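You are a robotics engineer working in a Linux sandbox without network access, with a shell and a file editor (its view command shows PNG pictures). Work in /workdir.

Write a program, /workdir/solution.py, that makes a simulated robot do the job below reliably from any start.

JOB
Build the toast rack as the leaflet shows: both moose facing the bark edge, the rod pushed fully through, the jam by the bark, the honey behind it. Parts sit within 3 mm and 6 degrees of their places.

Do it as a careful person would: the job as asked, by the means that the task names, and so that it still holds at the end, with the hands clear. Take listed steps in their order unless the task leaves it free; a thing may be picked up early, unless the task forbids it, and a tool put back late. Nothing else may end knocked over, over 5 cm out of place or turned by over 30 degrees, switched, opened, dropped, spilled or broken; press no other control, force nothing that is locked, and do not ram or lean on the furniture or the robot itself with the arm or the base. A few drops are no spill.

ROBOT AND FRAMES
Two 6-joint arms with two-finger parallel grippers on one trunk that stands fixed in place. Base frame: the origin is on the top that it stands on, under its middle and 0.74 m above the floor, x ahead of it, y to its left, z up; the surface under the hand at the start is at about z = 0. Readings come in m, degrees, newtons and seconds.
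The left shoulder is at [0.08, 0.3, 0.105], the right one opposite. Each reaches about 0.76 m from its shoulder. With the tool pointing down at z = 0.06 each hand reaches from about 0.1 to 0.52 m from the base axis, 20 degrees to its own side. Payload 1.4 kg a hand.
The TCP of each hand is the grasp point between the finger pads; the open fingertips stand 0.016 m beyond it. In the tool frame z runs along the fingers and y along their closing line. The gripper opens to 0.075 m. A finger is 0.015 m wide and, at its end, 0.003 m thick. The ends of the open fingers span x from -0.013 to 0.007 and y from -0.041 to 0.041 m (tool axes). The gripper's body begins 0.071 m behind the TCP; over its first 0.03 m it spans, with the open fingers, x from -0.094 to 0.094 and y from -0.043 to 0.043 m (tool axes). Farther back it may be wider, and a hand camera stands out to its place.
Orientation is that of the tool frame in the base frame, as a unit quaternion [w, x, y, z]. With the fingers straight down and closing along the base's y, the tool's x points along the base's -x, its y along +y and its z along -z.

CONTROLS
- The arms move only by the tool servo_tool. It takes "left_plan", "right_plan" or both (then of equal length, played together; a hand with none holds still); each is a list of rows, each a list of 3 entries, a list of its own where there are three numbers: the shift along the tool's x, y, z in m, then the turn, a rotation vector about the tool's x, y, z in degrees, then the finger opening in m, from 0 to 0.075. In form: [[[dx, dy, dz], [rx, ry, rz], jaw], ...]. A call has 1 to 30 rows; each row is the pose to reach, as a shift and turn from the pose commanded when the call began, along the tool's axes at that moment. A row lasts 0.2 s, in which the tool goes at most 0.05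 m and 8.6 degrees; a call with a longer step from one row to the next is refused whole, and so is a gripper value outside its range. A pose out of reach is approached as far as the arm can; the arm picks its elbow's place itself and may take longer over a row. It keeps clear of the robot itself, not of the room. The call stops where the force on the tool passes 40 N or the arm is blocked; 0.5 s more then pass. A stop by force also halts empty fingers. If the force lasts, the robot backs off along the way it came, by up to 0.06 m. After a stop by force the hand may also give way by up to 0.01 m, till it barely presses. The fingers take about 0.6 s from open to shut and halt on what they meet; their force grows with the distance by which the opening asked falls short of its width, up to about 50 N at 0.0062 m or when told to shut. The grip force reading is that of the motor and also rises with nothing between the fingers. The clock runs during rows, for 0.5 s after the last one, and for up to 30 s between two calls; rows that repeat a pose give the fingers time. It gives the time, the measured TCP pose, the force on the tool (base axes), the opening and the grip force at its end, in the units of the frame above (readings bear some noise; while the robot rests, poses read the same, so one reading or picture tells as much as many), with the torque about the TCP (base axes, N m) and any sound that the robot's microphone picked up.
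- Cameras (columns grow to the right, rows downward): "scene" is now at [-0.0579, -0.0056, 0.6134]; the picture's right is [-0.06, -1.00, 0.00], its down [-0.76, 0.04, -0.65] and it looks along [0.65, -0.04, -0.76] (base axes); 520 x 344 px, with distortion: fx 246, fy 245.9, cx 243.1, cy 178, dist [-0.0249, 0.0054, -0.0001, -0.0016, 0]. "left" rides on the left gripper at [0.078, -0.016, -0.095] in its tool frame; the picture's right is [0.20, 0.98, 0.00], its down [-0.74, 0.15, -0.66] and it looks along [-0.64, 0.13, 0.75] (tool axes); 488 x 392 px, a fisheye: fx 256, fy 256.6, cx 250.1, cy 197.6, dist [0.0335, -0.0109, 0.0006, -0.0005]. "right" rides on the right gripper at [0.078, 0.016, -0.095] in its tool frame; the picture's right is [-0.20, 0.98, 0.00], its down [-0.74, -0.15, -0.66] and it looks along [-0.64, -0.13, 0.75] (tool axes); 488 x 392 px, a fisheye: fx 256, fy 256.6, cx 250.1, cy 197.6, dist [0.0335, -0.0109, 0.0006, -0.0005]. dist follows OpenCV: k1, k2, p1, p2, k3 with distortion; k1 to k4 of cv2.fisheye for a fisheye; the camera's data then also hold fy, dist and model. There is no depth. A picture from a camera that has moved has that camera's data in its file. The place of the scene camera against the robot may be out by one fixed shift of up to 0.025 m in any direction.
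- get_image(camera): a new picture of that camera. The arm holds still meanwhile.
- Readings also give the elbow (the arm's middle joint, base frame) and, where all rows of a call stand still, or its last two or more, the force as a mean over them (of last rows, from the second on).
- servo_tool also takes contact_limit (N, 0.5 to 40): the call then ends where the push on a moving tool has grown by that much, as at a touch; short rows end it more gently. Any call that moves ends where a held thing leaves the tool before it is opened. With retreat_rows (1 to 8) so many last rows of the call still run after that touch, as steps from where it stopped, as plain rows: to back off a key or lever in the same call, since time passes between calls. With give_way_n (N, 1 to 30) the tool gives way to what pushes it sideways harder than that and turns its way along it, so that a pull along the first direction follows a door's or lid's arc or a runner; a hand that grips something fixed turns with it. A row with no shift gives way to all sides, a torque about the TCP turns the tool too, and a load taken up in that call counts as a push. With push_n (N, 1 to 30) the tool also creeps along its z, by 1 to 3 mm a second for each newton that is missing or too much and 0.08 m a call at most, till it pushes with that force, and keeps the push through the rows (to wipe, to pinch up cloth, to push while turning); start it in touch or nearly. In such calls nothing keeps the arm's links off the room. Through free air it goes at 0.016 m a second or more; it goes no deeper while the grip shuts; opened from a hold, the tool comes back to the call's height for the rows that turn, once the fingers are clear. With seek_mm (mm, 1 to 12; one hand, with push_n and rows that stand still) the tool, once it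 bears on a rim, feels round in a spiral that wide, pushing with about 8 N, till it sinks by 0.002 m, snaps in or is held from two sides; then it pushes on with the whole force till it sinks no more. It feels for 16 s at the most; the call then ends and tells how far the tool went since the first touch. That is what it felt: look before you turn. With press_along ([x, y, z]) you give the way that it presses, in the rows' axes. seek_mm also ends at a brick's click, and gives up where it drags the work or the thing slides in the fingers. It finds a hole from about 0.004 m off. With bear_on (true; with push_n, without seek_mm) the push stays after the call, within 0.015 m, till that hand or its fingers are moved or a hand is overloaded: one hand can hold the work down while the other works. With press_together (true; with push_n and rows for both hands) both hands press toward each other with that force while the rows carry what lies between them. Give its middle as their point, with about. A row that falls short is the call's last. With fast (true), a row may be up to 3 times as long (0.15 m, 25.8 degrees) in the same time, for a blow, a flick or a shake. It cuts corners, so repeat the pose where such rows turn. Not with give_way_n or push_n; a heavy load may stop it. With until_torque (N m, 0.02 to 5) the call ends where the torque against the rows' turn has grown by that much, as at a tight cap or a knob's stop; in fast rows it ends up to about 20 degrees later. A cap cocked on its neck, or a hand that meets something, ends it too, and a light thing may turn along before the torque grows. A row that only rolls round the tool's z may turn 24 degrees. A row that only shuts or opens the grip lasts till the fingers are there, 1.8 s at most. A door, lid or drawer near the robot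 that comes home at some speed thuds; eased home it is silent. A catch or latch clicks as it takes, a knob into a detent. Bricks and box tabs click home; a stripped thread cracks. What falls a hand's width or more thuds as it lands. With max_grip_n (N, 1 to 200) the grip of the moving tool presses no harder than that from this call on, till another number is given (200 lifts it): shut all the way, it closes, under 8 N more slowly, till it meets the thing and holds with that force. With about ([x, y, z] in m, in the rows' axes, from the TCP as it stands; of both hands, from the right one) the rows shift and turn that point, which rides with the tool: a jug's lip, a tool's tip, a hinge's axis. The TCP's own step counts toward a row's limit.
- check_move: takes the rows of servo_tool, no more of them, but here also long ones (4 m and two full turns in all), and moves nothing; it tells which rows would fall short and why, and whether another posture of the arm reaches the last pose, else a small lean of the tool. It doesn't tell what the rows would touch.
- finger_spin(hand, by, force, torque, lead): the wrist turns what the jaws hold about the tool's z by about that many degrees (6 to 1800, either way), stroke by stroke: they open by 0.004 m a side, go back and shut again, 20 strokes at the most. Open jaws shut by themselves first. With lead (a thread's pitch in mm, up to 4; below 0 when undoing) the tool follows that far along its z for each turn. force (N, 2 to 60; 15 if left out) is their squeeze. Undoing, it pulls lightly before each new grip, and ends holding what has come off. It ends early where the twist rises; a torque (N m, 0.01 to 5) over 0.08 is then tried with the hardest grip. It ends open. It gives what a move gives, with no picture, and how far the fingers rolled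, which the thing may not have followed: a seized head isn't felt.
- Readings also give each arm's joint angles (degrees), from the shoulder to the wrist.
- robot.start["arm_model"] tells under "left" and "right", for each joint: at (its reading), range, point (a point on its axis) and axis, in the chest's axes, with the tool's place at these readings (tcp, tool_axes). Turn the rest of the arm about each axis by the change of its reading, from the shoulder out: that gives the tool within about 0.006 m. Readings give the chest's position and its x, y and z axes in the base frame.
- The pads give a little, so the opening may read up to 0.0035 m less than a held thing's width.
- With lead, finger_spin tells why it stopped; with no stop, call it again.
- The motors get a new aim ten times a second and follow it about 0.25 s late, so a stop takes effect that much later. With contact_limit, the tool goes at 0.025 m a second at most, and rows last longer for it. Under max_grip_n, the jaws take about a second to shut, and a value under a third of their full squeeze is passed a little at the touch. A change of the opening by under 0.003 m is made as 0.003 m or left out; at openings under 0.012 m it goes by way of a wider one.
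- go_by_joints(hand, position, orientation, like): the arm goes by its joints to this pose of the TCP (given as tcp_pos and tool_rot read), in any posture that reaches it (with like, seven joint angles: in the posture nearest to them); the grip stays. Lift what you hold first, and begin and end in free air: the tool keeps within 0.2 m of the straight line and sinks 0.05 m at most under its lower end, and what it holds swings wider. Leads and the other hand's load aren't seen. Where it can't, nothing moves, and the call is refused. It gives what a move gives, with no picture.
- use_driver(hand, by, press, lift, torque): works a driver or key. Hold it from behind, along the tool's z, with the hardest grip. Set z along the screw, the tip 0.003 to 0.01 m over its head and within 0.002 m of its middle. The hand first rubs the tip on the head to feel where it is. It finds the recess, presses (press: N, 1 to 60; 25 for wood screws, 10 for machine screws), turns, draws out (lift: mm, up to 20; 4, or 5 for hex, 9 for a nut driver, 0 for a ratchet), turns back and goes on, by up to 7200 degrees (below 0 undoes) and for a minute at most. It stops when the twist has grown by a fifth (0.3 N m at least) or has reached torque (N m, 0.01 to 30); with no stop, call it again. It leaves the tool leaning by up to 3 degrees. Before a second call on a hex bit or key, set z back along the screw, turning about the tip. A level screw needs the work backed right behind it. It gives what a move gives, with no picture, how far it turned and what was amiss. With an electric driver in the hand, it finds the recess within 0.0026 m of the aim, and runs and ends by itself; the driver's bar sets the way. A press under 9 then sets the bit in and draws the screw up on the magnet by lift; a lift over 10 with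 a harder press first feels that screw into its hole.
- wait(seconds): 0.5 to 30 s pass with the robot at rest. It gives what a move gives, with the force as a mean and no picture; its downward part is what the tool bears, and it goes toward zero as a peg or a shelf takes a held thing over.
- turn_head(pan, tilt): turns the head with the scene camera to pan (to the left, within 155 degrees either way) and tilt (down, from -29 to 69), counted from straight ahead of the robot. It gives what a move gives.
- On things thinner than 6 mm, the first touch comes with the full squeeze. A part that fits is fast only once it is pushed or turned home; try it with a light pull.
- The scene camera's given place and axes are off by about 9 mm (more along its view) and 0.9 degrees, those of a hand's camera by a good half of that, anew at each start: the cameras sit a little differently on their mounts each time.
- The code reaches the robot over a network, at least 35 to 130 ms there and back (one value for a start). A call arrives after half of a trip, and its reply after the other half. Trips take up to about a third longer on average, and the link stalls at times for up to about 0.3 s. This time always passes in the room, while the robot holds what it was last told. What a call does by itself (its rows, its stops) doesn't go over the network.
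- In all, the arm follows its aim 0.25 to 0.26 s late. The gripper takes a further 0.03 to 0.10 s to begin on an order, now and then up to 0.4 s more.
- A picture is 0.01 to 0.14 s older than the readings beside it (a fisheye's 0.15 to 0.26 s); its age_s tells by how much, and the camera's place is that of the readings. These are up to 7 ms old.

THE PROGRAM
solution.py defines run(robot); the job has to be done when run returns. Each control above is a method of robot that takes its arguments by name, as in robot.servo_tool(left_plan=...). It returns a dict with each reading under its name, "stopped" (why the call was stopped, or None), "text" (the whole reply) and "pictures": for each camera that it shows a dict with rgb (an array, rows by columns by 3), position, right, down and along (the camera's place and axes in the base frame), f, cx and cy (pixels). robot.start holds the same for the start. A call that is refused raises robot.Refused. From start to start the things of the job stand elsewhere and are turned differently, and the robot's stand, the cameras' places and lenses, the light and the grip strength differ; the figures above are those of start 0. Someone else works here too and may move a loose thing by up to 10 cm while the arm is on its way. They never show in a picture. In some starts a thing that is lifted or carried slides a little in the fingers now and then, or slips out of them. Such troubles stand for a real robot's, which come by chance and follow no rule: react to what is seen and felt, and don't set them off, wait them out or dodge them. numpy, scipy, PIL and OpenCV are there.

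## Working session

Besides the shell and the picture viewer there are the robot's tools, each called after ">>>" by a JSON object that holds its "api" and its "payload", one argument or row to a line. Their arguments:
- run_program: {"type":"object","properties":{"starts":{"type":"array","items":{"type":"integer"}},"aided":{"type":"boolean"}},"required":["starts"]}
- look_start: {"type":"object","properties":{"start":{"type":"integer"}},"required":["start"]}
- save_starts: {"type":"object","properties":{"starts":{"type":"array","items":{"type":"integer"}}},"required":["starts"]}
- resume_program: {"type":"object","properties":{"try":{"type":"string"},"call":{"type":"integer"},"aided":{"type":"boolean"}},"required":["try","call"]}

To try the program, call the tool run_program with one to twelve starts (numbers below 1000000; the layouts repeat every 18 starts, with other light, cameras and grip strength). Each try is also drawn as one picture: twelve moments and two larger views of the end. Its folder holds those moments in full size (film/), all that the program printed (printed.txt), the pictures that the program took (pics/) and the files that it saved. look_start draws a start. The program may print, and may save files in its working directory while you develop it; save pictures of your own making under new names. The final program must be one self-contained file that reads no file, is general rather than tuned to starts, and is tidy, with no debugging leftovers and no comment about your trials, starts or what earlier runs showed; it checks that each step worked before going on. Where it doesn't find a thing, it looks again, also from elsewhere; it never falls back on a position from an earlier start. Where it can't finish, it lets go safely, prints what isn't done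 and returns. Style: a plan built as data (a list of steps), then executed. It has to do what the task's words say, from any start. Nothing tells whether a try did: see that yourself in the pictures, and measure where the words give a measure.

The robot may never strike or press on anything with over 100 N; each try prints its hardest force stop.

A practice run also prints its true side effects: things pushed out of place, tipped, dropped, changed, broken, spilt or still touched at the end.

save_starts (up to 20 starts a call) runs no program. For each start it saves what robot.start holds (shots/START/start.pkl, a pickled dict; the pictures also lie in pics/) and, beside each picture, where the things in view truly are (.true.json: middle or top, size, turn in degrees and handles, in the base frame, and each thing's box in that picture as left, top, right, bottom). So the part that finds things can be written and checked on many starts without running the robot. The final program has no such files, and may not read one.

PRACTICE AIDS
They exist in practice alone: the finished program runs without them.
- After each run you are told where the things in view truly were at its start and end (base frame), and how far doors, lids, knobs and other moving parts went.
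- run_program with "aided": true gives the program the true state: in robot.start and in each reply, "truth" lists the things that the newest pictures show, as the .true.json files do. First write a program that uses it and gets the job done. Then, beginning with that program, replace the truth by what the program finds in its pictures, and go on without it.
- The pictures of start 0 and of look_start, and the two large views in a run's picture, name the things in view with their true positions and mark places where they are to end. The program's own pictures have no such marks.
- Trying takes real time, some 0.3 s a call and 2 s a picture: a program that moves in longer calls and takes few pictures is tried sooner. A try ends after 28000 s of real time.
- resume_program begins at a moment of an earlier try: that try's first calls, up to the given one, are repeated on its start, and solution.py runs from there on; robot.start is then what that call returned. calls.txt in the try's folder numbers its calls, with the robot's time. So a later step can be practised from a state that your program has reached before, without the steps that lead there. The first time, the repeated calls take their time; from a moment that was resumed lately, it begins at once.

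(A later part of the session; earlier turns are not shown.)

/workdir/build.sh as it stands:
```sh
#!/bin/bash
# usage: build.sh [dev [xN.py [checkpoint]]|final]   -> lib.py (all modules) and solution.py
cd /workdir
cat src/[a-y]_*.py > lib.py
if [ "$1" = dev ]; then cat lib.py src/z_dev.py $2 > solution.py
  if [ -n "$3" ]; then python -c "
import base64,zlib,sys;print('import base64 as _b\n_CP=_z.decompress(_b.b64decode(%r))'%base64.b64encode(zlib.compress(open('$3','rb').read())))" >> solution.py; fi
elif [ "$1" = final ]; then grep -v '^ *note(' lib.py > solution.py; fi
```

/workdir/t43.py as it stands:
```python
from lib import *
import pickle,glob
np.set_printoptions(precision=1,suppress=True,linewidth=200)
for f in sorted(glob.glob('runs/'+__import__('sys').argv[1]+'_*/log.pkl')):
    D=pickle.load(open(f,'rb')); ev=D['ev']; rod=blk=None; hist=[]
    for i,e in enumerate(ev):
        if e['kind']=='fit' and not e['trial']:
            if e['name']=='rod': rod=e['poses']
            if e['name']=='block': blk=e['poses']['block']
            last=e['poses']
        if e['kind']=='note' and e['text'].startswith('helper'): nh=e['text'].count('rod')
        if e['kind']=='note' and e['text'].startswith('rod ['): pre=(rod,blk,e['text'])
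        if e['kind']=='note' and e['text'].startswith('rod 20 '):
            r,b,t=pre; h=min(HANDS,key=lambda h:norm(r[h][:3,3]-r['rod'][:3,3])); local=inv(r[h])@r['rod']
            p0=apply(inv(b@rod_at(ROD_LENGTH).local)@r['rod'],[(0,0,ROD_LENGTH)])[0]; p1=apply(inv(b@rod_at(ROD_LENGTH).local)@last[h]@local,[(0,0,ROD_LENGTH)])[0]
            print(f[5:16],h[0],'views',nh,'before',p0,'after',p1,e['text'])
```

```bash
cd /workdir && python t43.py 041; python show.py 041_start136 notes 395 474; echo; python show.py 041_start145 notes 405 530; echo; python show.py 041_start136 notes 60 100
```

```text
041_start13 r views 3 before [-0.8  0.  -6. ] after [ 2.  -0.3 19.2] rod 20 19.24 [-0.5, 0.0, -1.3]
041_start13 r views 3 before [-0.1 -0.2 -5.6] after [ 1.1  1.6 18.8] rod 20 18.82 [1.0, 0.1, -0.2]
041_start13 r views 3 before [ 0.9 -0.1 -6.7] after [-1.   0.2 19.7] rod 20 19.72 [1.3, -0.3, -0.4]
041_start14 r views 4 before [-0.4  0.4 -5.4] after [-0.7  0.1 18.3] rod 20 18.23 [-0.1, -1.5, -0.1]
041_start14 r views 4 before [ 1.1 -0.3 -7. ] after [-0.3  0.8 19. ] rod 20 19.06 [0.3, -1.7, -1.0]
041_start15 r views 3 before [ 0.5 -0.6 -6.4] after [ 0.3  0.5 20.6] rod 20 20.56 [1.2, -0.7, -1.4]
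041_start15 r views 3 before [ 0.3 -0.9 -5.5] after [-0.6 -0.6 18.8] rod 20 18.8 [1.8, -0.5, -0.1]
041_start17 r views 3 before [ 1.  -0.2 -6.2] after [ 0.2  0.7 19.3] rod 20 19.25 [0.6, 0.4, -0.7]
041_start17 r views 3 before [-0.1  0.7 -5.1] after [-0.3 -0.1 18.9] rod 20 18.83 [0.9, -0.5, -1.1]
041_start19 r views 3 before [ 0.3  1.1 -5.2] after [-0.1 -0.7 19.3] rod 20 19.3 [2.5, -1.0, -1.1]
397 # way in ['block', 'honey']
400 # hover 0 0 [-1.3 -0.3  1.5  0.2  0.5 -0. ]
403 # hover 0 0 [ 0.9 -0.5 -2.3 -0.2 -0.1 -0.2]
404 # STOP 7 (left hand): the force on the tool changed by as much as w []
404 # down 2.51 [-1.4, 1.1, -1.1]
405 # height 5.82
409 # placed honey ['honey'] [ 3.9  0.3 -0.6  0.5  3.5 -0. ]
430 # loose honey [344.2 107.7  44.6] True [343.4 103.9  45.6] [0.  1.  0.2] [-0.  -0.2  1. ] None
430 # Setback at 'set the honey into the well behind it': the honey does not stand right
432 # take honey 0.55 left [ 0.  0. 20.] [-0.1 -0.2 -1. ] 42.6 block
437 # before ['honey']
440 # at ['honey'] [-0.9  1.   0.9 -0.2  0.3 -0.3]
441 # shut 41.2
446 # way in ['block', 'honey']
449 # hover 0 0 [ 0.   1.1  1.2  0.  -0.3  0.1]
452 # hover 0 0 [ 0.7 -0.7 -0.5 -0.5  0.  -0. ]
453 # STOP 8 (left hand): the force on the tool changed by as much as w []
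453 # down 3.95 [-0.5, 1.0, -0.6]
454 # STOP 4 (left hand): the force on the tool changed by as much as w []
454 # onward [-0.3 -3.1 10.  -0.7 -0.  -0.3] [-2.4, 0.7, -1.1]
455 # STOP 2 (left hand): it sank and bears again, or is held from two  []
455 # height -1.89
459 # placed honey ['honey'] [ 0.1  0.7 -4.3 -2.1  0.5  0. ]
472 # inspect {'first moose': 4, 'second moose': 4, 'tall fir': 4, 'first small fir': 4, 'second small fir': 4, 'first medium fir': 3, 'second medium fir': 4, 'rod': 4, 'jam': 4, 'honey': 4}
474 # The toast rack is built.

419 # loose honey [474.5 409.2  25. ] True [495.5 422.5  19.3] [0. 1. 0.] [ 0. -0.  1.] None
419 # Setback at 'set the honey into the well behind it': the honey was not where it had been
421 # take honey 0.0 left [ 0.  0. 20.] [ 0.9  0.  -0.5] 42.6 block
421 # Setback at 'set the honey into the well behind it': no grip picks the honey up
439 # loose honey [472.1 422.6  25. ] True [496.6 421.6  21.7] [0. 1. 0.] [ 0. -0.  1.] None
439 # take honey 0.0 left [ 0.  0. 14.] [ 0.7 -0.2 -0.7] 42.6 None
443 # before ['honey']
446 # at ['honey'] [-1.4  0.7 -2.1 -0.1 -0.3  0.3]
447 # shut 41.7
449 # pass (array([362.3, 104.7, 231.3]), array([  0.,   0., -18.]), array([-0.1, -0.2,  1. ]), None)
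456 # before []
459 # at [] [-1.  -1.  -1.2 -0.3  0.2  0.1]
460 # shut 41.3
473 # second opinion True 2 [-0.1 -0.1  0.2  0.  -0.1 -0. ]
474 # pass (array([404.2,  44.6, 194.9]), array([ 0.,  0., 20.]), array([ 0.2, -0.2, -1. ]), 'block')
481 # before ['honey']
484 # at ['honey'] [ 0.8 -1.1 -1.5  1.  -0.3  0.1]
485 # shut 41.5
498 # second opinion True 2 [-0.1  0.3 -1.6  0.4  0.3  0. ]
502 # way in ['block', 'honey']
505 # hover 0 0 [-2.4 -0.9 -0.2 -0.1  0.4  0.5]
508 # hover 0 0 [-0.6 -0.3 -0.7 -0.2  0.2  0.4]
509 # STOP 8 (left hand): the force on the tool changed by as much as w []
509 # down 4.0 [2.5, 1.1, 3.7]
510 # STOP 4 (left hand): the force on the tool changed by as much as w []
510 # onward [ 0.5 -0.7  9.8  0.  -0.2  0.2] [-1.4, 0.4, -0.7]
511 # STOP 2 (left hand): it sank and bears again, or is held from two  []
511 # height -2.69
515 # placed honey ['honey'] [-0.3 -0.3 -2.6 -0.4  0.4  0. ]
528 # inspect {'first moose': 4, 'second moose': 4, 'tall fir': 4, 'first small fir': 4, 'second small fir': 4, 'first medium fir': 4, 'second medium fir': 4, 'rod': 4, 'jam': 4, 'honey': 3}
530 # The toast rack is built.

77 # loose jam [158.5 267.5  25. ] True [159.9 265.3  24.7] [0. 1. 0.] [ 0. -0.  1.] None
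87 # loose honey [275.  408.3  25. ] True [276.7 406.6  34.6] [-0.  1.  0.] [ 0. -0.  1.] None
87 # take first moose 1 left [ 0.  0. 49.] [ 0.2  0.  -1. ] 6.0 block
91 # before ['first moose']
94 # at ['first moose'] [-0.7 -0.3 -0.4  0.4 -0.1  0.2]
95 # shut 5.0
99 # way in ['block', 'first moose']
```

```bash
cd /workdir && ./build.sh final && python unused.py; grep -n -i "note(\|print(\|start [0-9]\|trial[s ]\|debug\|TODO\|open(\|pickle\|truth" solution.py; sed -n 318,760p solution.py
```

```text
global _
def run
local outline eye
undefined set()
lines 2261 longest 152
560:        trials = twist + rng.normal(size=(900, 6)) @ np.linalg.cholesky(scatter).T
561:        moved = picture.project(apply(pose @ from_twist(trials), outline.points[few]))
564:        scores = np.clip(inner - outer, -0.5, 1).mean(1) - 0.004 * np.einsum("ni,ij,nj->n", trials, prior, trials)
566:        twist = trials[best[:6]].mean(0)
567:        scatter = np.cov(trials[best].T) + scatter * 0.05
901:        trials = poses[np.argsort(-scores)[:count], None] @ about @ from_twist(twists.reshape(-1, 6)).reshape(count, 24, 4, 4) @ inv(about)
902:        scores = score(trials.reshape(-1, 4, 4), max(2.5 * step, 0.6)).reshape(count, -1)
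903:        poses, scores = trials[np.arange(count), scores.argmax(1)], scores.max(1)
1438:                trial = belief.copy()
1451:        trials = []
1453:            trial = self.belief.copy()
1457:            trials.append((sum(trial.observe(picture, name, 0.65) for picture in pictures for name in names), trial))
1458:        self.belief.adopt(max(trials, key=lambda entry: entry[0])[1])
1474:                trial = belief.copy()
1492:            trial = belief.copy()
1532:            trial = self.belief.copy()
2254:            print("The toast rack is built.")
2259:            print(f"Setback at '{PLAN[reached].words}': {trouble}")
2261:    print("Not done:", "; ".join(step.words for step in PLAN[reached:]))


# ---------------------------------------------------------------- arms and hands

# One finger, with y counted outward from its pad: elbow, knee, tip outside, tip inside, heel, far edge.
FINGER = np.array([(6.9, 24.5, -52.9), (6.9, 7.4, -12.0), (6.8, 2.6, 15.4), (5.7, 0.3, 16.1), (-7.9, -0.4, 11.5),
                   (-53.6, 2.6, -38.9)])
FINGER_ROOT = np.array([(7, 5.5, -66), (7, 25.5, -66), (-70, 5.5, -71), (-66, 25.5, -71)])
OPEN = 75.0


class Fingers:
    """The outline of a hand's fingers as its own camera sees them."""

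    convex = True

    def __init__(self, gap):
        self.gap = gap

    def outline(self, eye):
        parts = []
        for side in (1, -1):
            corners = (FINGER + (0, self.gap / 2, 0)) * (1, side, 1)
            for k, outward in enumerate([(0, side, 0), (0, side, 0), (0, 0, 1), (0, -side, 0), (0, -side, 0)]):
                if k < 3 or self.gap / 2 - eye[1] * side > 6:
                    points, directions = along(corners[k:k + 2], 3.0, closed=False)
                    keep = slice(1, -1) if len(points) > 2 else slice(None)
                    parts += [(p, d, outward, DARK) for p, d in zip(points[keep], directions[keep])]
        return Outline(*map(np.array, zip(*parts)))


def hand_parts(gap):
    """The corners of the convex pieces of a hand: fingers and body, and last its wrist and camera."""
    tip = np.r_[FINGER[1:5], [(-30, 1, -12), (-26, 7.4, -12)]]
    wedge = np.r_[FINGER[[0, 1, 5]], tip[-2:], [(7, 1, -12), (-50, 24.5, -53)], FINGER_ROOT]
    fingers = [(piece + (0, gap / 2, 0)) * (1, side, 1) for piece in (tip, wedge) for side in (1, -1)]
    body = np.array([(x, y, z) for x in (10, -94) for y in (-48, 48) for z in (-66, -101)])
    wrist = np.array([(x, y, z) for x in (-10, -80) for y in (-40, 40) for z in (-100, -260)])
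    camera = np.array([(x, y, z) for x in (70, 122) for y in (-42, 42) for z in (-92, -140)])
    return fingers + [body, wrist, camera]


class Arm:
    """Kinematics of one arm; joint angles are degrees and may be stacks."""

    def __init__(self, start, hand):
        model = start["arm_model"][hand]
        moving = [k for k, axis in enumerate(model["axis"]) if any(axis)]
        at = np.array(model["at"])[moving]
        self.low, self.high = np.array(model["range"])[moving].T + np.outer((1, -1), (0, 0, 0, 2.5, 1, 0))
        points = (np.array(model["point"] + [model["tcp"]])[moving + [-1]] + start["chest position"]) * 1000
        axes = np.array(model["axis"])[moving]
        self.base = points[0] * (1, 1, 0)
        plane = apply(turn("z", -at[0] * axes[0, 2]), points - self.base)
        self.shoulder = plane[1] * (1, 0, 1)
        upper, fore = np.diff(plane[1:4], axis=0)
        self.upper, self.fore = norm(upper), norm(fore)
        self.crook = np.degrees(np.arctan2(fore[0], fore[2])) - at[1] - at[2]
        wrist = points[4] + axes[4] * ((points[5] - points[4]) @ axes[4])
        self.drop = norm(wrist - points[3])
        self.tool = np.array(model["tool_axes"]) @ (points[6] - wrist) * (1, 0, 1)

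    def links(self, q):
        """The frames at the six joints, and the tool."""
        q = np.moveaxis(np.asarray(q, float), -1, 0)
        steps = [shift(*self.base) @ turn("z", -q[0]), shift(*self.shoulder) @ turn("y", q[1]),
                 shift(z=self.upper) @ turn("y", q[2] + self.crook),
                 shift(z=self.fore) @ turn("y", q[3] - self.crook - 180),
                 shift(z=-self.drop) @ turn("x", q[4] - 90), turn("z", q[5]), DOWN @ shift(*self.tool)]
        frames = steps[:1]
        for step in steps[1:]:
            frames.append(frames[-1] @ step)
        return frames

    def pose(self, q):
        return self.links(q)[-1]

    def jacobian(self, q):
        """Twist of the tool, in base axes, for each degree of each joint."""
        axes = [(0, 0, -1), (0, 1, 0), (0, 1, 0), (0, 1, 0), (1, 0, 0), (0, 0, 1)]
        return np.radians([adjoint(link)[:, 3:] @ axis for link, axis in zip(self.links(q), axes)]).T

    def joints(self, pose):
        """Joint angles for a tool pose; the arm is stretched out where that is beyond reach."""
        wrist = pose[..., :3, 3] - pose[..., :3, :3] @ self.tool - self.base
        swing = np.degrees(np.arctan2(wrist[..., 1], wrist[..., 0]))
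        r = turn("z", -swing) @ pose @ DOWN
        pitch = np.arctan2(r[..., 0, 2], r[..., 2, 2])
        lean = np.degrees(np.arcsin(np.clip(-r[..., 1, 2], -1, 1)))
        roll = np.degrees(np.arctan2(r[..., 1, 0], r[..., 1, 1]))
        out = np.hypot(wrist[..., 0], wrist[..., 1]) + self.drop * np.sin(pitch) - self.shoulder[0]
        up = wrist[..., 2] + self.drop * np.cos(pitch) - self.shoulder[2]
        bend = np.arccos(np.clip((out ** 2 + up ** 2 - self.upper ** 2 - self.fore ** 2) / (2 * self.upper * self.fore), -1, 1))
        lift = np.degrees(np.arctan2(out, up) - np.arctan2(self.fore * np.sin(bend), self.upper + self.fore * np.cos(bend)))
        elbow = np.degrees(bend) - self.crook
        return np.stack([-swing, lift, elbow, np.degrees(pitch) + 180 - lift - elbow, lean + 90, roll], -1)

    def leeway(self, q):
        """Degrees that are left to the nearest joint stop or to the stretched arm."""
        room = np.minimum(q - self.low, self.high - q).min(-1)
        return np.minimum(room, 0.6 * (q[..., 2] + self.crook - 22))

    def error_terms(self, q):
        """Shapes that the difference between true and read joint angles takes: zero, gearing and sag."""
        links = self.links(q)
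        weight = apply(links[5], [(0, 0, -40)])[..., 0, :]
        sag = [np.cross(weight - link[..., :3, 3], (0, 0, -1))[..., None, :] @ link[..., :3, axis, None]
               for link, axis in zip(links, (2, 1, 1, 1, 0, 2))]
        sag = np.stack(sag, -1)[..., 0, 0, :] / (1, 300, 250, 100, 100, 1)
        return np.stack([np.ones_like(sag), (q - np.array([0, 15, 100, 55, 90, 0])) / 60, sag - (0, 1, 1, 0, 0, 0)], -2)


# ---------------------------------------------------------------- pictures

def camera_pose(data):
    axes = Rotation.from_matrix(np.array([data["right"], data["down"], data["along"]]).T)
    return frame(axes.as_matrix(), np.array(data["position"]) * 1000)


def sample(image, pixels):
    """Bilinear values of an image at any array of pixels."""
    flat = pixels.reshape(-1, 2).astype(np.float32)
    grid = np.concatenate([flat, np.zeros((-len(flat) % 512, 2), np.float32)]).reshape(-1, 512, 2)
    values = cv2.remap(image, grid, None, cv2.INTER_LINEAR, borderMode=cv2.BORDER_REPLICATE)
    return values.reshape((-1,) + image.shape[2:])[:len(flat)].reshape(pixels.shape[:-1] + image.shape[2:])


class Picture:
    """One picture of a hand's fisheye camera, with the joint angles and openings of both hands at its time."""

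    def __init__(self, data, hand, joints, gaps):
        self.hand, self.joints, self.gaps = hand, dict(joints), dict(gaps)
        self.focal, self.centre = np.array([data["f"], data["fy"]]), np.array([data["cx"], data["cy"]])
        self.bending = np.r_[data["dist"][::-1], 1]
        self.rgb = cv2.GaussianBlur(data["rgb"].astype(np.float32), (0, 0), 0.6)
        self.logs = np.log(self.rgb + 6)
        rows, columns = np.indices(self.rgb.shape[:2])
        self.lens = (np.hypot(columns - self.centre[0], rows - self.centre[1]) < self.focal[0] * 1.03).astype(np.uint8)
        self.lens[:4] = self.lens[-4:] = self.lens[:, :4] = self.lens[:, -4:] = 0
        self.clear = self.lens

    def project(self, points):
        radius = np.hypot(points[..., 0], points[..., 1]) + 1e-9
        angle = np.arctan2(radius, points[..., 2])
        scale = angle * np.polyval(self.bending, np.minimum(angle, 1.4) ** 2) / radius
        return points[..., :2] * scale[..., None] * self.focal + self.centre

    def rays(self, pixels):
        plane = (pixels - self.centre) / self.focal
        radius = norm(plane, axis=-1, keepdims=True)
        angle = radius
        for _ in range(4):
            angle = radius / np.polyval(self.bending, angle ** 2)
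        return np.concatenate([unit(plane) * np.sin(angle), np.cos(angle)], -1)

    def mask_hands(self, tools):
        """Marks what the hands hide; tools holds their poses in the camera's frame."""
        hidden = np.zeros_like(self.lens)
        for hand, tool in tools.items():
            for corners in hand_parts(self.gaps[hand])[:-2 if hand == self.hand else None]:
                points = apply(tool, corners)
                if points[:, 2].max() > 5:
                    flat = (points[:, :2] / np.maximum(points[:, 2:], 5)).astype(np.float32)
                    rim = along(points[cv2.convexHull(flat, returnPoints=False)[:, 0]], 3.0)[0]
                    cv2.fillPoly(hidden, [np.round(self.project(rim)).astype(np.int32)], 1)
        self.clear = self.lens * (1 - cv2.dilate(hidden, np.ones((7, 7), np.uint8)))

    @staticmethod
    def within(mask, pixels):
        u, v = np.moveaxis(np.round(pixels).astype(int), -1, 0)
        return mask[np.clip(v, 0, mask.shape[0] - 1), np.clip(u, 0, mask.shape[1] - 1)] > 0

    def tone(self, tones, pixels, blur=0.0):
        """How strong tones are at the pixels; the last axis but one runs with tones."""
        logs = cv2.GaussianBlur(self.logs, (0, 0), blur) if blur else self.logs
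        return np.einsum("...nc,nc->...n", sample(logs, pixels), TONES[tones])

    def trace(self, outline, pose):
        """Pixels of an outline and its outward normals there; pose is the thing's in the camera's frame."""
        pixels, ahead, beside = (self.project(apply(pose, outline.points + step))
                                 for step in (0, outline.directions * 0.1, outline.outward * 0.1))
        normals = unit(ahead - pixels)[:, ::-1] * (-1, 1)
        return pixels, normals * np.sign(((beside - pixels) * normals).sum(1))[:, None]

    def outline(self, shape, pose):
        """The evenly spaced part of a shape's outline that neither the hand nor the shape itself hides."""
        eye = inv(pose)[:3, 3]
        outline = shape.outline(eye)
        pixels, normals = self.trace(outline, pose)
        keep = self.within(self.lens if isinstance(shape, Fingers) else self.clear, pixels)
        if keep.any() and not shape.convex:
            cover = np.zeros(np.multiply(self.lens.shape, 2), np.uint8)
            corners = np.round(self.project(apply(pose, shape.corners)) * 16).astype(np.int32)
            for number in np.flatnonzero(shape.front(eye)):
                cv2.fillPoly(cover, [corners[shape.faces[number]]], 1, shift=3)
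            for depth, covered in ((-1.2, True), (1.2, False), (2.5, False)):
                keep &= self.within(cover, (pixels + normals * depth) * 2) == covered
        cells = np.c_[np.round(pixels / 3), np.round(normals)][keep]
        return subset(outline, np.flatnonzero(keep)[np.unique(cells, axis=0, return_index=True)[1]])

    def edges(self, pixels, normals, tones, reach):
        """For each pixel: how far out along its normal the edge lies, less the bleed of its bright side, and whether there is one."""
        steps = np.arange(-reach - 3.5, reach + 3.6, 0.5)
        lines = pixels + normals * steps[:, None, None] + normals[:, ::-1] * (-1, 1) * np.array([-1, 0, 1])[:, None, None, None]
        colour, tone = sample(self.rgb, lines).mean(0)[3:-3], self.tone(tones, lines).mean(0)
        slope = norm(colour[5:-1] - colour[1:-5], axis=-1)
        before, here, after = slope[:-2], slope[1:-1], slope[2:]
        drop, steps = np.maximum(tone[4:-10] - tone[10:-4], (tone[:-14] - tone[14:]) / 2), steps[7:-7]
        merit = (here >= before) * (here > after) * (drop > 0.25) * np.sqrt(here) * np.minimum(drop, 1)
        best = np.argmax(merit * np.exp(-(steps[:, None] / reach) ** 2), 0), np.arange(len(pixels))
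        refined = 0.25 * (before - after)[best] / np.minimum((before - 2 * here + after)[best], -1e-6)
        inner, outer = ((side[best].mean(-1) + 1) ** 2.2 for side in (colour[1:-7], colour[7:-1]))
        bleed = 0.45 * (outer - inner) / (outer + inner)
        return steps[best[0]] + np.clip(refined, -0.25, 0.25) + bleed, merit[best] > 0

    def sensitivity(self, outline, pose, normals):
        """Pixels that each outline point moves along its normal for a twist of the thing."""
        steps = spread(0.01, 0.005)
        moved = self.project(apply(pose @ from_twist(np.diag(steps)), outline.points))
        return (((moved - self.project(apply(pose, outline.points))) * normals).sum(-1) / steps[:, None]).T


Fit = namedtuple("Fit", "twist information count share")


def fit_outline(picture, shape, pose, cov, visible, guess=None):
    """Fits a shape whose pose in the camera's frame is known within cov, a covariance of its twist."""
    rng = np.random.default_rng(0)
    twist, scatter, prior = np.zeros(6), cov * 2, inv(cov)
    if guess is not None:
        twist, scatter = to_twist(inv(pose) @ guess), inv(prior / 2 + np.diag(spread(4, 3) ** -2))
    for _ in range(7):
        now = pose @ from_twist(twist)
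        outline = visible(picture.outline(shape, now), twist)
        if len(outline.points) < 12:
            return Fit(twist, None, 0, 0.0)
        pixels, normals = picture.trace(outline, now)
        slopes = picture.sensitivity(outline, now, normals)
        doubt = np.sqrt(np.einsum("ni,ij,nj->n", slopes, scatter, slopes).mean())
        if doubt < 1.2:
            break
        few = rng.permutation(len(pixels))[:120]
        trials = twist + rng.normal(size=(900, 6)) @ np.linalg.cholesky(scatter).T
        moved = picture.project(apply(pose @ from_twist(trials), outline.points[few]))
        width = np.clip(doubt * 0.35, 1.5, 5)
        inner, outer = picture.tone(outline.tones[few], np.array([moved - normals[few] * width, moved + normals[few] * width]), width * 0.4)
        scores = np.clip(inner - outer, -0.5, 1).mean(1) - 0.004 * np.einsum("ni,ij,nj->n", trials, prior, trials)
        best = np.argsort(-scores)[:25]
        twist = trials[best[:6]].mean(0)
        scatter = np.cov(trials[best].T) + scatter * 0.05
    # The shiny rod looks thicker or thinner by what is behind it, so its outline may swell all round with this variance.
    shine = 0.6 ** 2 * (shape is ROD)
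    for reach in (3.5, 2.5, 2.0, 2.0):
        now = pose @ from_twist(twist)
        pixels, normals = picture.trace(outline, now)
        slopes = picture.sensitivity(outline, now, normals)
        offsets, found = picture.edges(pixels, normals, outline.tones, reach)
        step, swell = np.zeros(6), 0.0
        for _ in range(4):
            misses = offsets - slopes @ step - swell
            weights = found / (1 + (misses / (reach * 0.25)) ** 2) / (0.35 ** 2 * (1 + found.sum() / 25))
            pooled = weights * shine / (weights.sum() * shine + 1)
            weighted = (slopes - pooled @ slopes).T * weights
            information = weighted @ slopes
            step = np.linalg.solve(information + prior, weighted @ offsets - prior @ twist)
            swell = pooled @ (offsets - slopes @ step)
        twist = twist + step
    good = found & (np.abs(misses) < 0.9)
    return Fit(twist, information, int(good.sum()), good.mean())


# ---------------------------------------------------------------- what is believed

class Thing:
    """A frame that rides on a parent, with the rows of its twist in the filter."""

    def __init__(self, parent, local, shape, rows):
        self.parent, self.local, self.shape, self.rows = parent, local, shape, rows


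class Belief:
    """Kalman filter over the places of all things and the errors of both arms."""

    ERROR = np.array([[1.5, 1.5, 1.5, 2.0, 2.0, 2.5], [0.3, 0.3, 0.3, 0.5, 0.5, 0.5], [0.01, 0.6, 0.6, 0.6, 0.6, 0.01],
                      [0.15, 0.15, 0.15, 0.2, 0.2, 0.3]])

    def __init__(self, arms):
        self.arms, self.things, self.cov = arms, {}, np.zeros((0, 0))
        self.errors = {hand: np.zeros_like(self.ERROR) for hand in arms}
        self.rows = {hand: self.grow(self.ERROR.ravel()) for hand in arms}
        self.joints = {}

    def copy(self):
        twin = copy(self)
        twin.cov, twin.joints = self.cov.copy(), dict(self.joints)
        twin.errors = {hand: errors.copy() for hand, errors in self.errors.items()}
        twin.things = {name: copy(thing) for name, thing in self.things.items()}
        return twin

    def adopt(self, twin):
        vars(self).update(vars(twin))

    def grow(self, sigma):
        size = len(self.cov)
        self.cov = np.pad(self.cov, (0, len(sigma)))
        self.cov[size:, size:] = np.diag(sigma ** 2)
        return slice(size, len(self.cov))

    def put(self, name, parent, local, sigma, shape=None, about=np.eye(4)):
        """Enters a thing, or forgets where it was and enters it anew."""
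        if name not in self.things:
            self.things[name] = Thing(parent, local, shape, self.grow(sigma))
        thing = self.things[name]
        thing.parent, thing.local = parent, local
        self.cov[thing.rows], self.cov[:, thing.rows] = 0, 0
        self.loosen(name, sigma, about)

    def forget(self, name):
        for child in self.children(name):
            self.forget(child)
        self.things.pop(name, None)

    def loosen(self, name, sigma, about=np.eye(4)):
        """Adds doubt about a thing, given in the axes of a pose in its frame."""
        rows, root = self.things[name].rows, adjoint(about) * sigma
        self.cov[rows, rows] += root @ root.T

    def note_joints(self, hand, joints):
        """Takes new joint readings; the play that was seen in the joints fades as they move."""
        travel = np.abs(joints - self.joints.get(hand, joints))
        kept = np.exp(-travel.mean() / 30 - travel / 40 - 0.08 * np.minimum(travel / 0.3, 1))
        rows = np.arange(len(self.cov))[self.rows[hand]][-6:]
        self.errors[hand][-1] *= kept
        self.cov[rows] *= kept[:, None]
        self.cov[:, rows] *= kept
        self.cov[rows, rows] += (1 - kept ** 2) * self.ERROR[-1] ** 2
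        self.joints[hand] = joints

    def joint_error(self, hand, joints):
        return (self.arms[hand].error_terms(joints) * self.errors[hand][:-1]).sum(-2) + self.errors[hand][-1]

    def true_joints(self, hand):
        return self.joints[hand] + self.joint_error(hand, self.joints[hand])

    def locate(self, name):
        """The pose of a frame, and its twist in base axes for each row of the filter."""
        if name is None:
            return np.eye(4), np.zeros((6, len(self.cov)))
        if name in self.arms:
            arm, joints = self.arms[name], self.true_joints(name)
            terms = np.r_[arm.error_terms(self.joints[name]), np.ones((1, 6))]
            slopes = np.zeros((6, len(self.cov)))
            slopes[:, self.rows[name]] = (arm.jacobian(joints)[:, None] * terms).reshape(6, -1)
            return arm.pose(joints), slopes
        thing = self.things[name]
        pose, slopes = self.locate(thing.parent)
        pose = pose @ thing.local
        slopes[:, thing.rows] += adjoint(pose)
        return pose, slopes

    def pose(self, name):
        if name in self.things:
            return self.pose(self.things[name].parent) @ self.things[name].local
        return self.arms[name].pose(self.true_joints(name)) if name else np.eye(4)

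    def middle(self, name):
        return apply(self.pose(name), [self.things[name].shape.middle])[0]

    def children(self, name):
        return [child for child, thing in self.things.items() if thing.parent == name]

    def relative(self, name, other):
        """The pose of a frame in another, and its twist in its own axes for each row of the filter."""
        (pose, slopes), (base, base_slopes) = self.locate(name), self.locate(other)
        return inv(base) @ pose, adjoint(inv(pose)) @ (slopes - base_slopes)

    def correct(self, slopes, cov, twist, information):
        """Takes in a fit: the twist found under the prior cov, and the information that it adds."""
        gain = self.cov @ slopes.T
        change = gain @ np.linalg.solve(cov, twist)
        self.cov = self.cov - gain @ np.linalg.solve(np.eye(6) + information @ cov, information) @ gain.T
        self.cov = (self.cov + self.cov.T) / 2
        for hand, rows in self.rows.items():
            self.errors[hand] += change[rows].reshape(self.ERROR.shape)
        for thing in self.things.values():
            thing.local = thing.local @ from_twist(change[thing.rows])

    def solids(self, but=()):
        """Names, shapes and inverse poses of the things that take up room."""
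        return [(name, thing.shape, inv(self.pose(name))) for name, thing in self.things.items()
                if isinstance(thing.shape, Solid) and name not in but]

    def distance(self, points, but=()):
        """How far points are from the nearest thing or the table."""
        return np.min([points[..., 2], *(shape.distance(apply(back, points)) for _, shape, back in self.solids(but))], 0)

    def camera(self, picture):
        """Goes back to the moment of a picture and gives the pose of its camera."""
        for hand, joints in picture.joints.items():
            self.note_joints(hand, joints)
        camera = self.pose(picture.hand + " camera")
        picture.mask_hands({hand: inv(camera) @ self.pose(hand) for hand in self.arms})
        return camera

    def sight(self, eye, rays, tones, but=()):
        """For each ray: how far it goes before it meets a thing, and whether any thing on it has one of the tones."""
        depths, alike = np.full(len(rays), 2000.0), np.zeros(len(rays), bool)
        for _, shape, back in self.solids(but):
            start, ways = apply(back, [eye])[0], rays @ back[:3, :3].T
            nearest = ways @ (shape.middle - start)
            near = np.flatnonzero(norm(start + ways * nearest[:, None] - shape.middle, axis=1) < shape.radius + 3)
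            steps = nearest[near, None] + np.arange(-shape.radius, shape.radius, 4.0)
            hits = (steps > 0) & (shape.distance(start + ways[near, None] * steps[..., None]) < (0 if PALE in shape.tones else 2))
            depths[near] = np.minimum(depths[near], np.where(hits, steps, 2000).min(1))
            alike[near] |= hits.any(1) & bool(shape.tones & tones - {PALE})
        return depths, alike

    def unhidden(self, name, eye):
        """A filter for a thing's outline: drops what lies behind other things or before things of its own tone."""
        def visible(outline, twist):
            ways = apply(self.pose(name) @ from_twist(twist), outline.points) - eye
            depths, alike = self.sight(eye, unit(ways), self.things[name].shape.tones, but=[name])
            return subset(outline, (depths > norm(ways, axis=1) + 1) & ~alike)
        return visible

    def observe(self, picture, name, least=0.5, guess=None):
        """Fits a thing, or the hand's own fingers, and gives the share of the outline found, or 0 if it is not believed."""
        camera = self.camera(picture)
        pose, slopes = self.relative(name, picture.hand + " camera")
        cov = slopes @ self.cov @ slopes.T + np.diag(spread(0.1, 0.05) ** 2)
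        if name in self.arms:
            fit = fit_outline(picture, Fingers(picture.gaps[name]), pose, cov, lambda outline, _: outline)
        else:
            fit = fit_outline(picture, self.things[name].shape, pose, cov, self.unhidden(name, camera[:3, 3]),
                              None if guess is None else inv(camera) @ guess)
        if fit.count < 15 or fit.share < least or fit.twist @ np.linalg.solve(cov, fit.twist) > 50:
            return 0.0
        self.correct(slopes, cov, fit.twist, fit.information)
        return fit.share


# ---------------------------------------------------------------- searching
```

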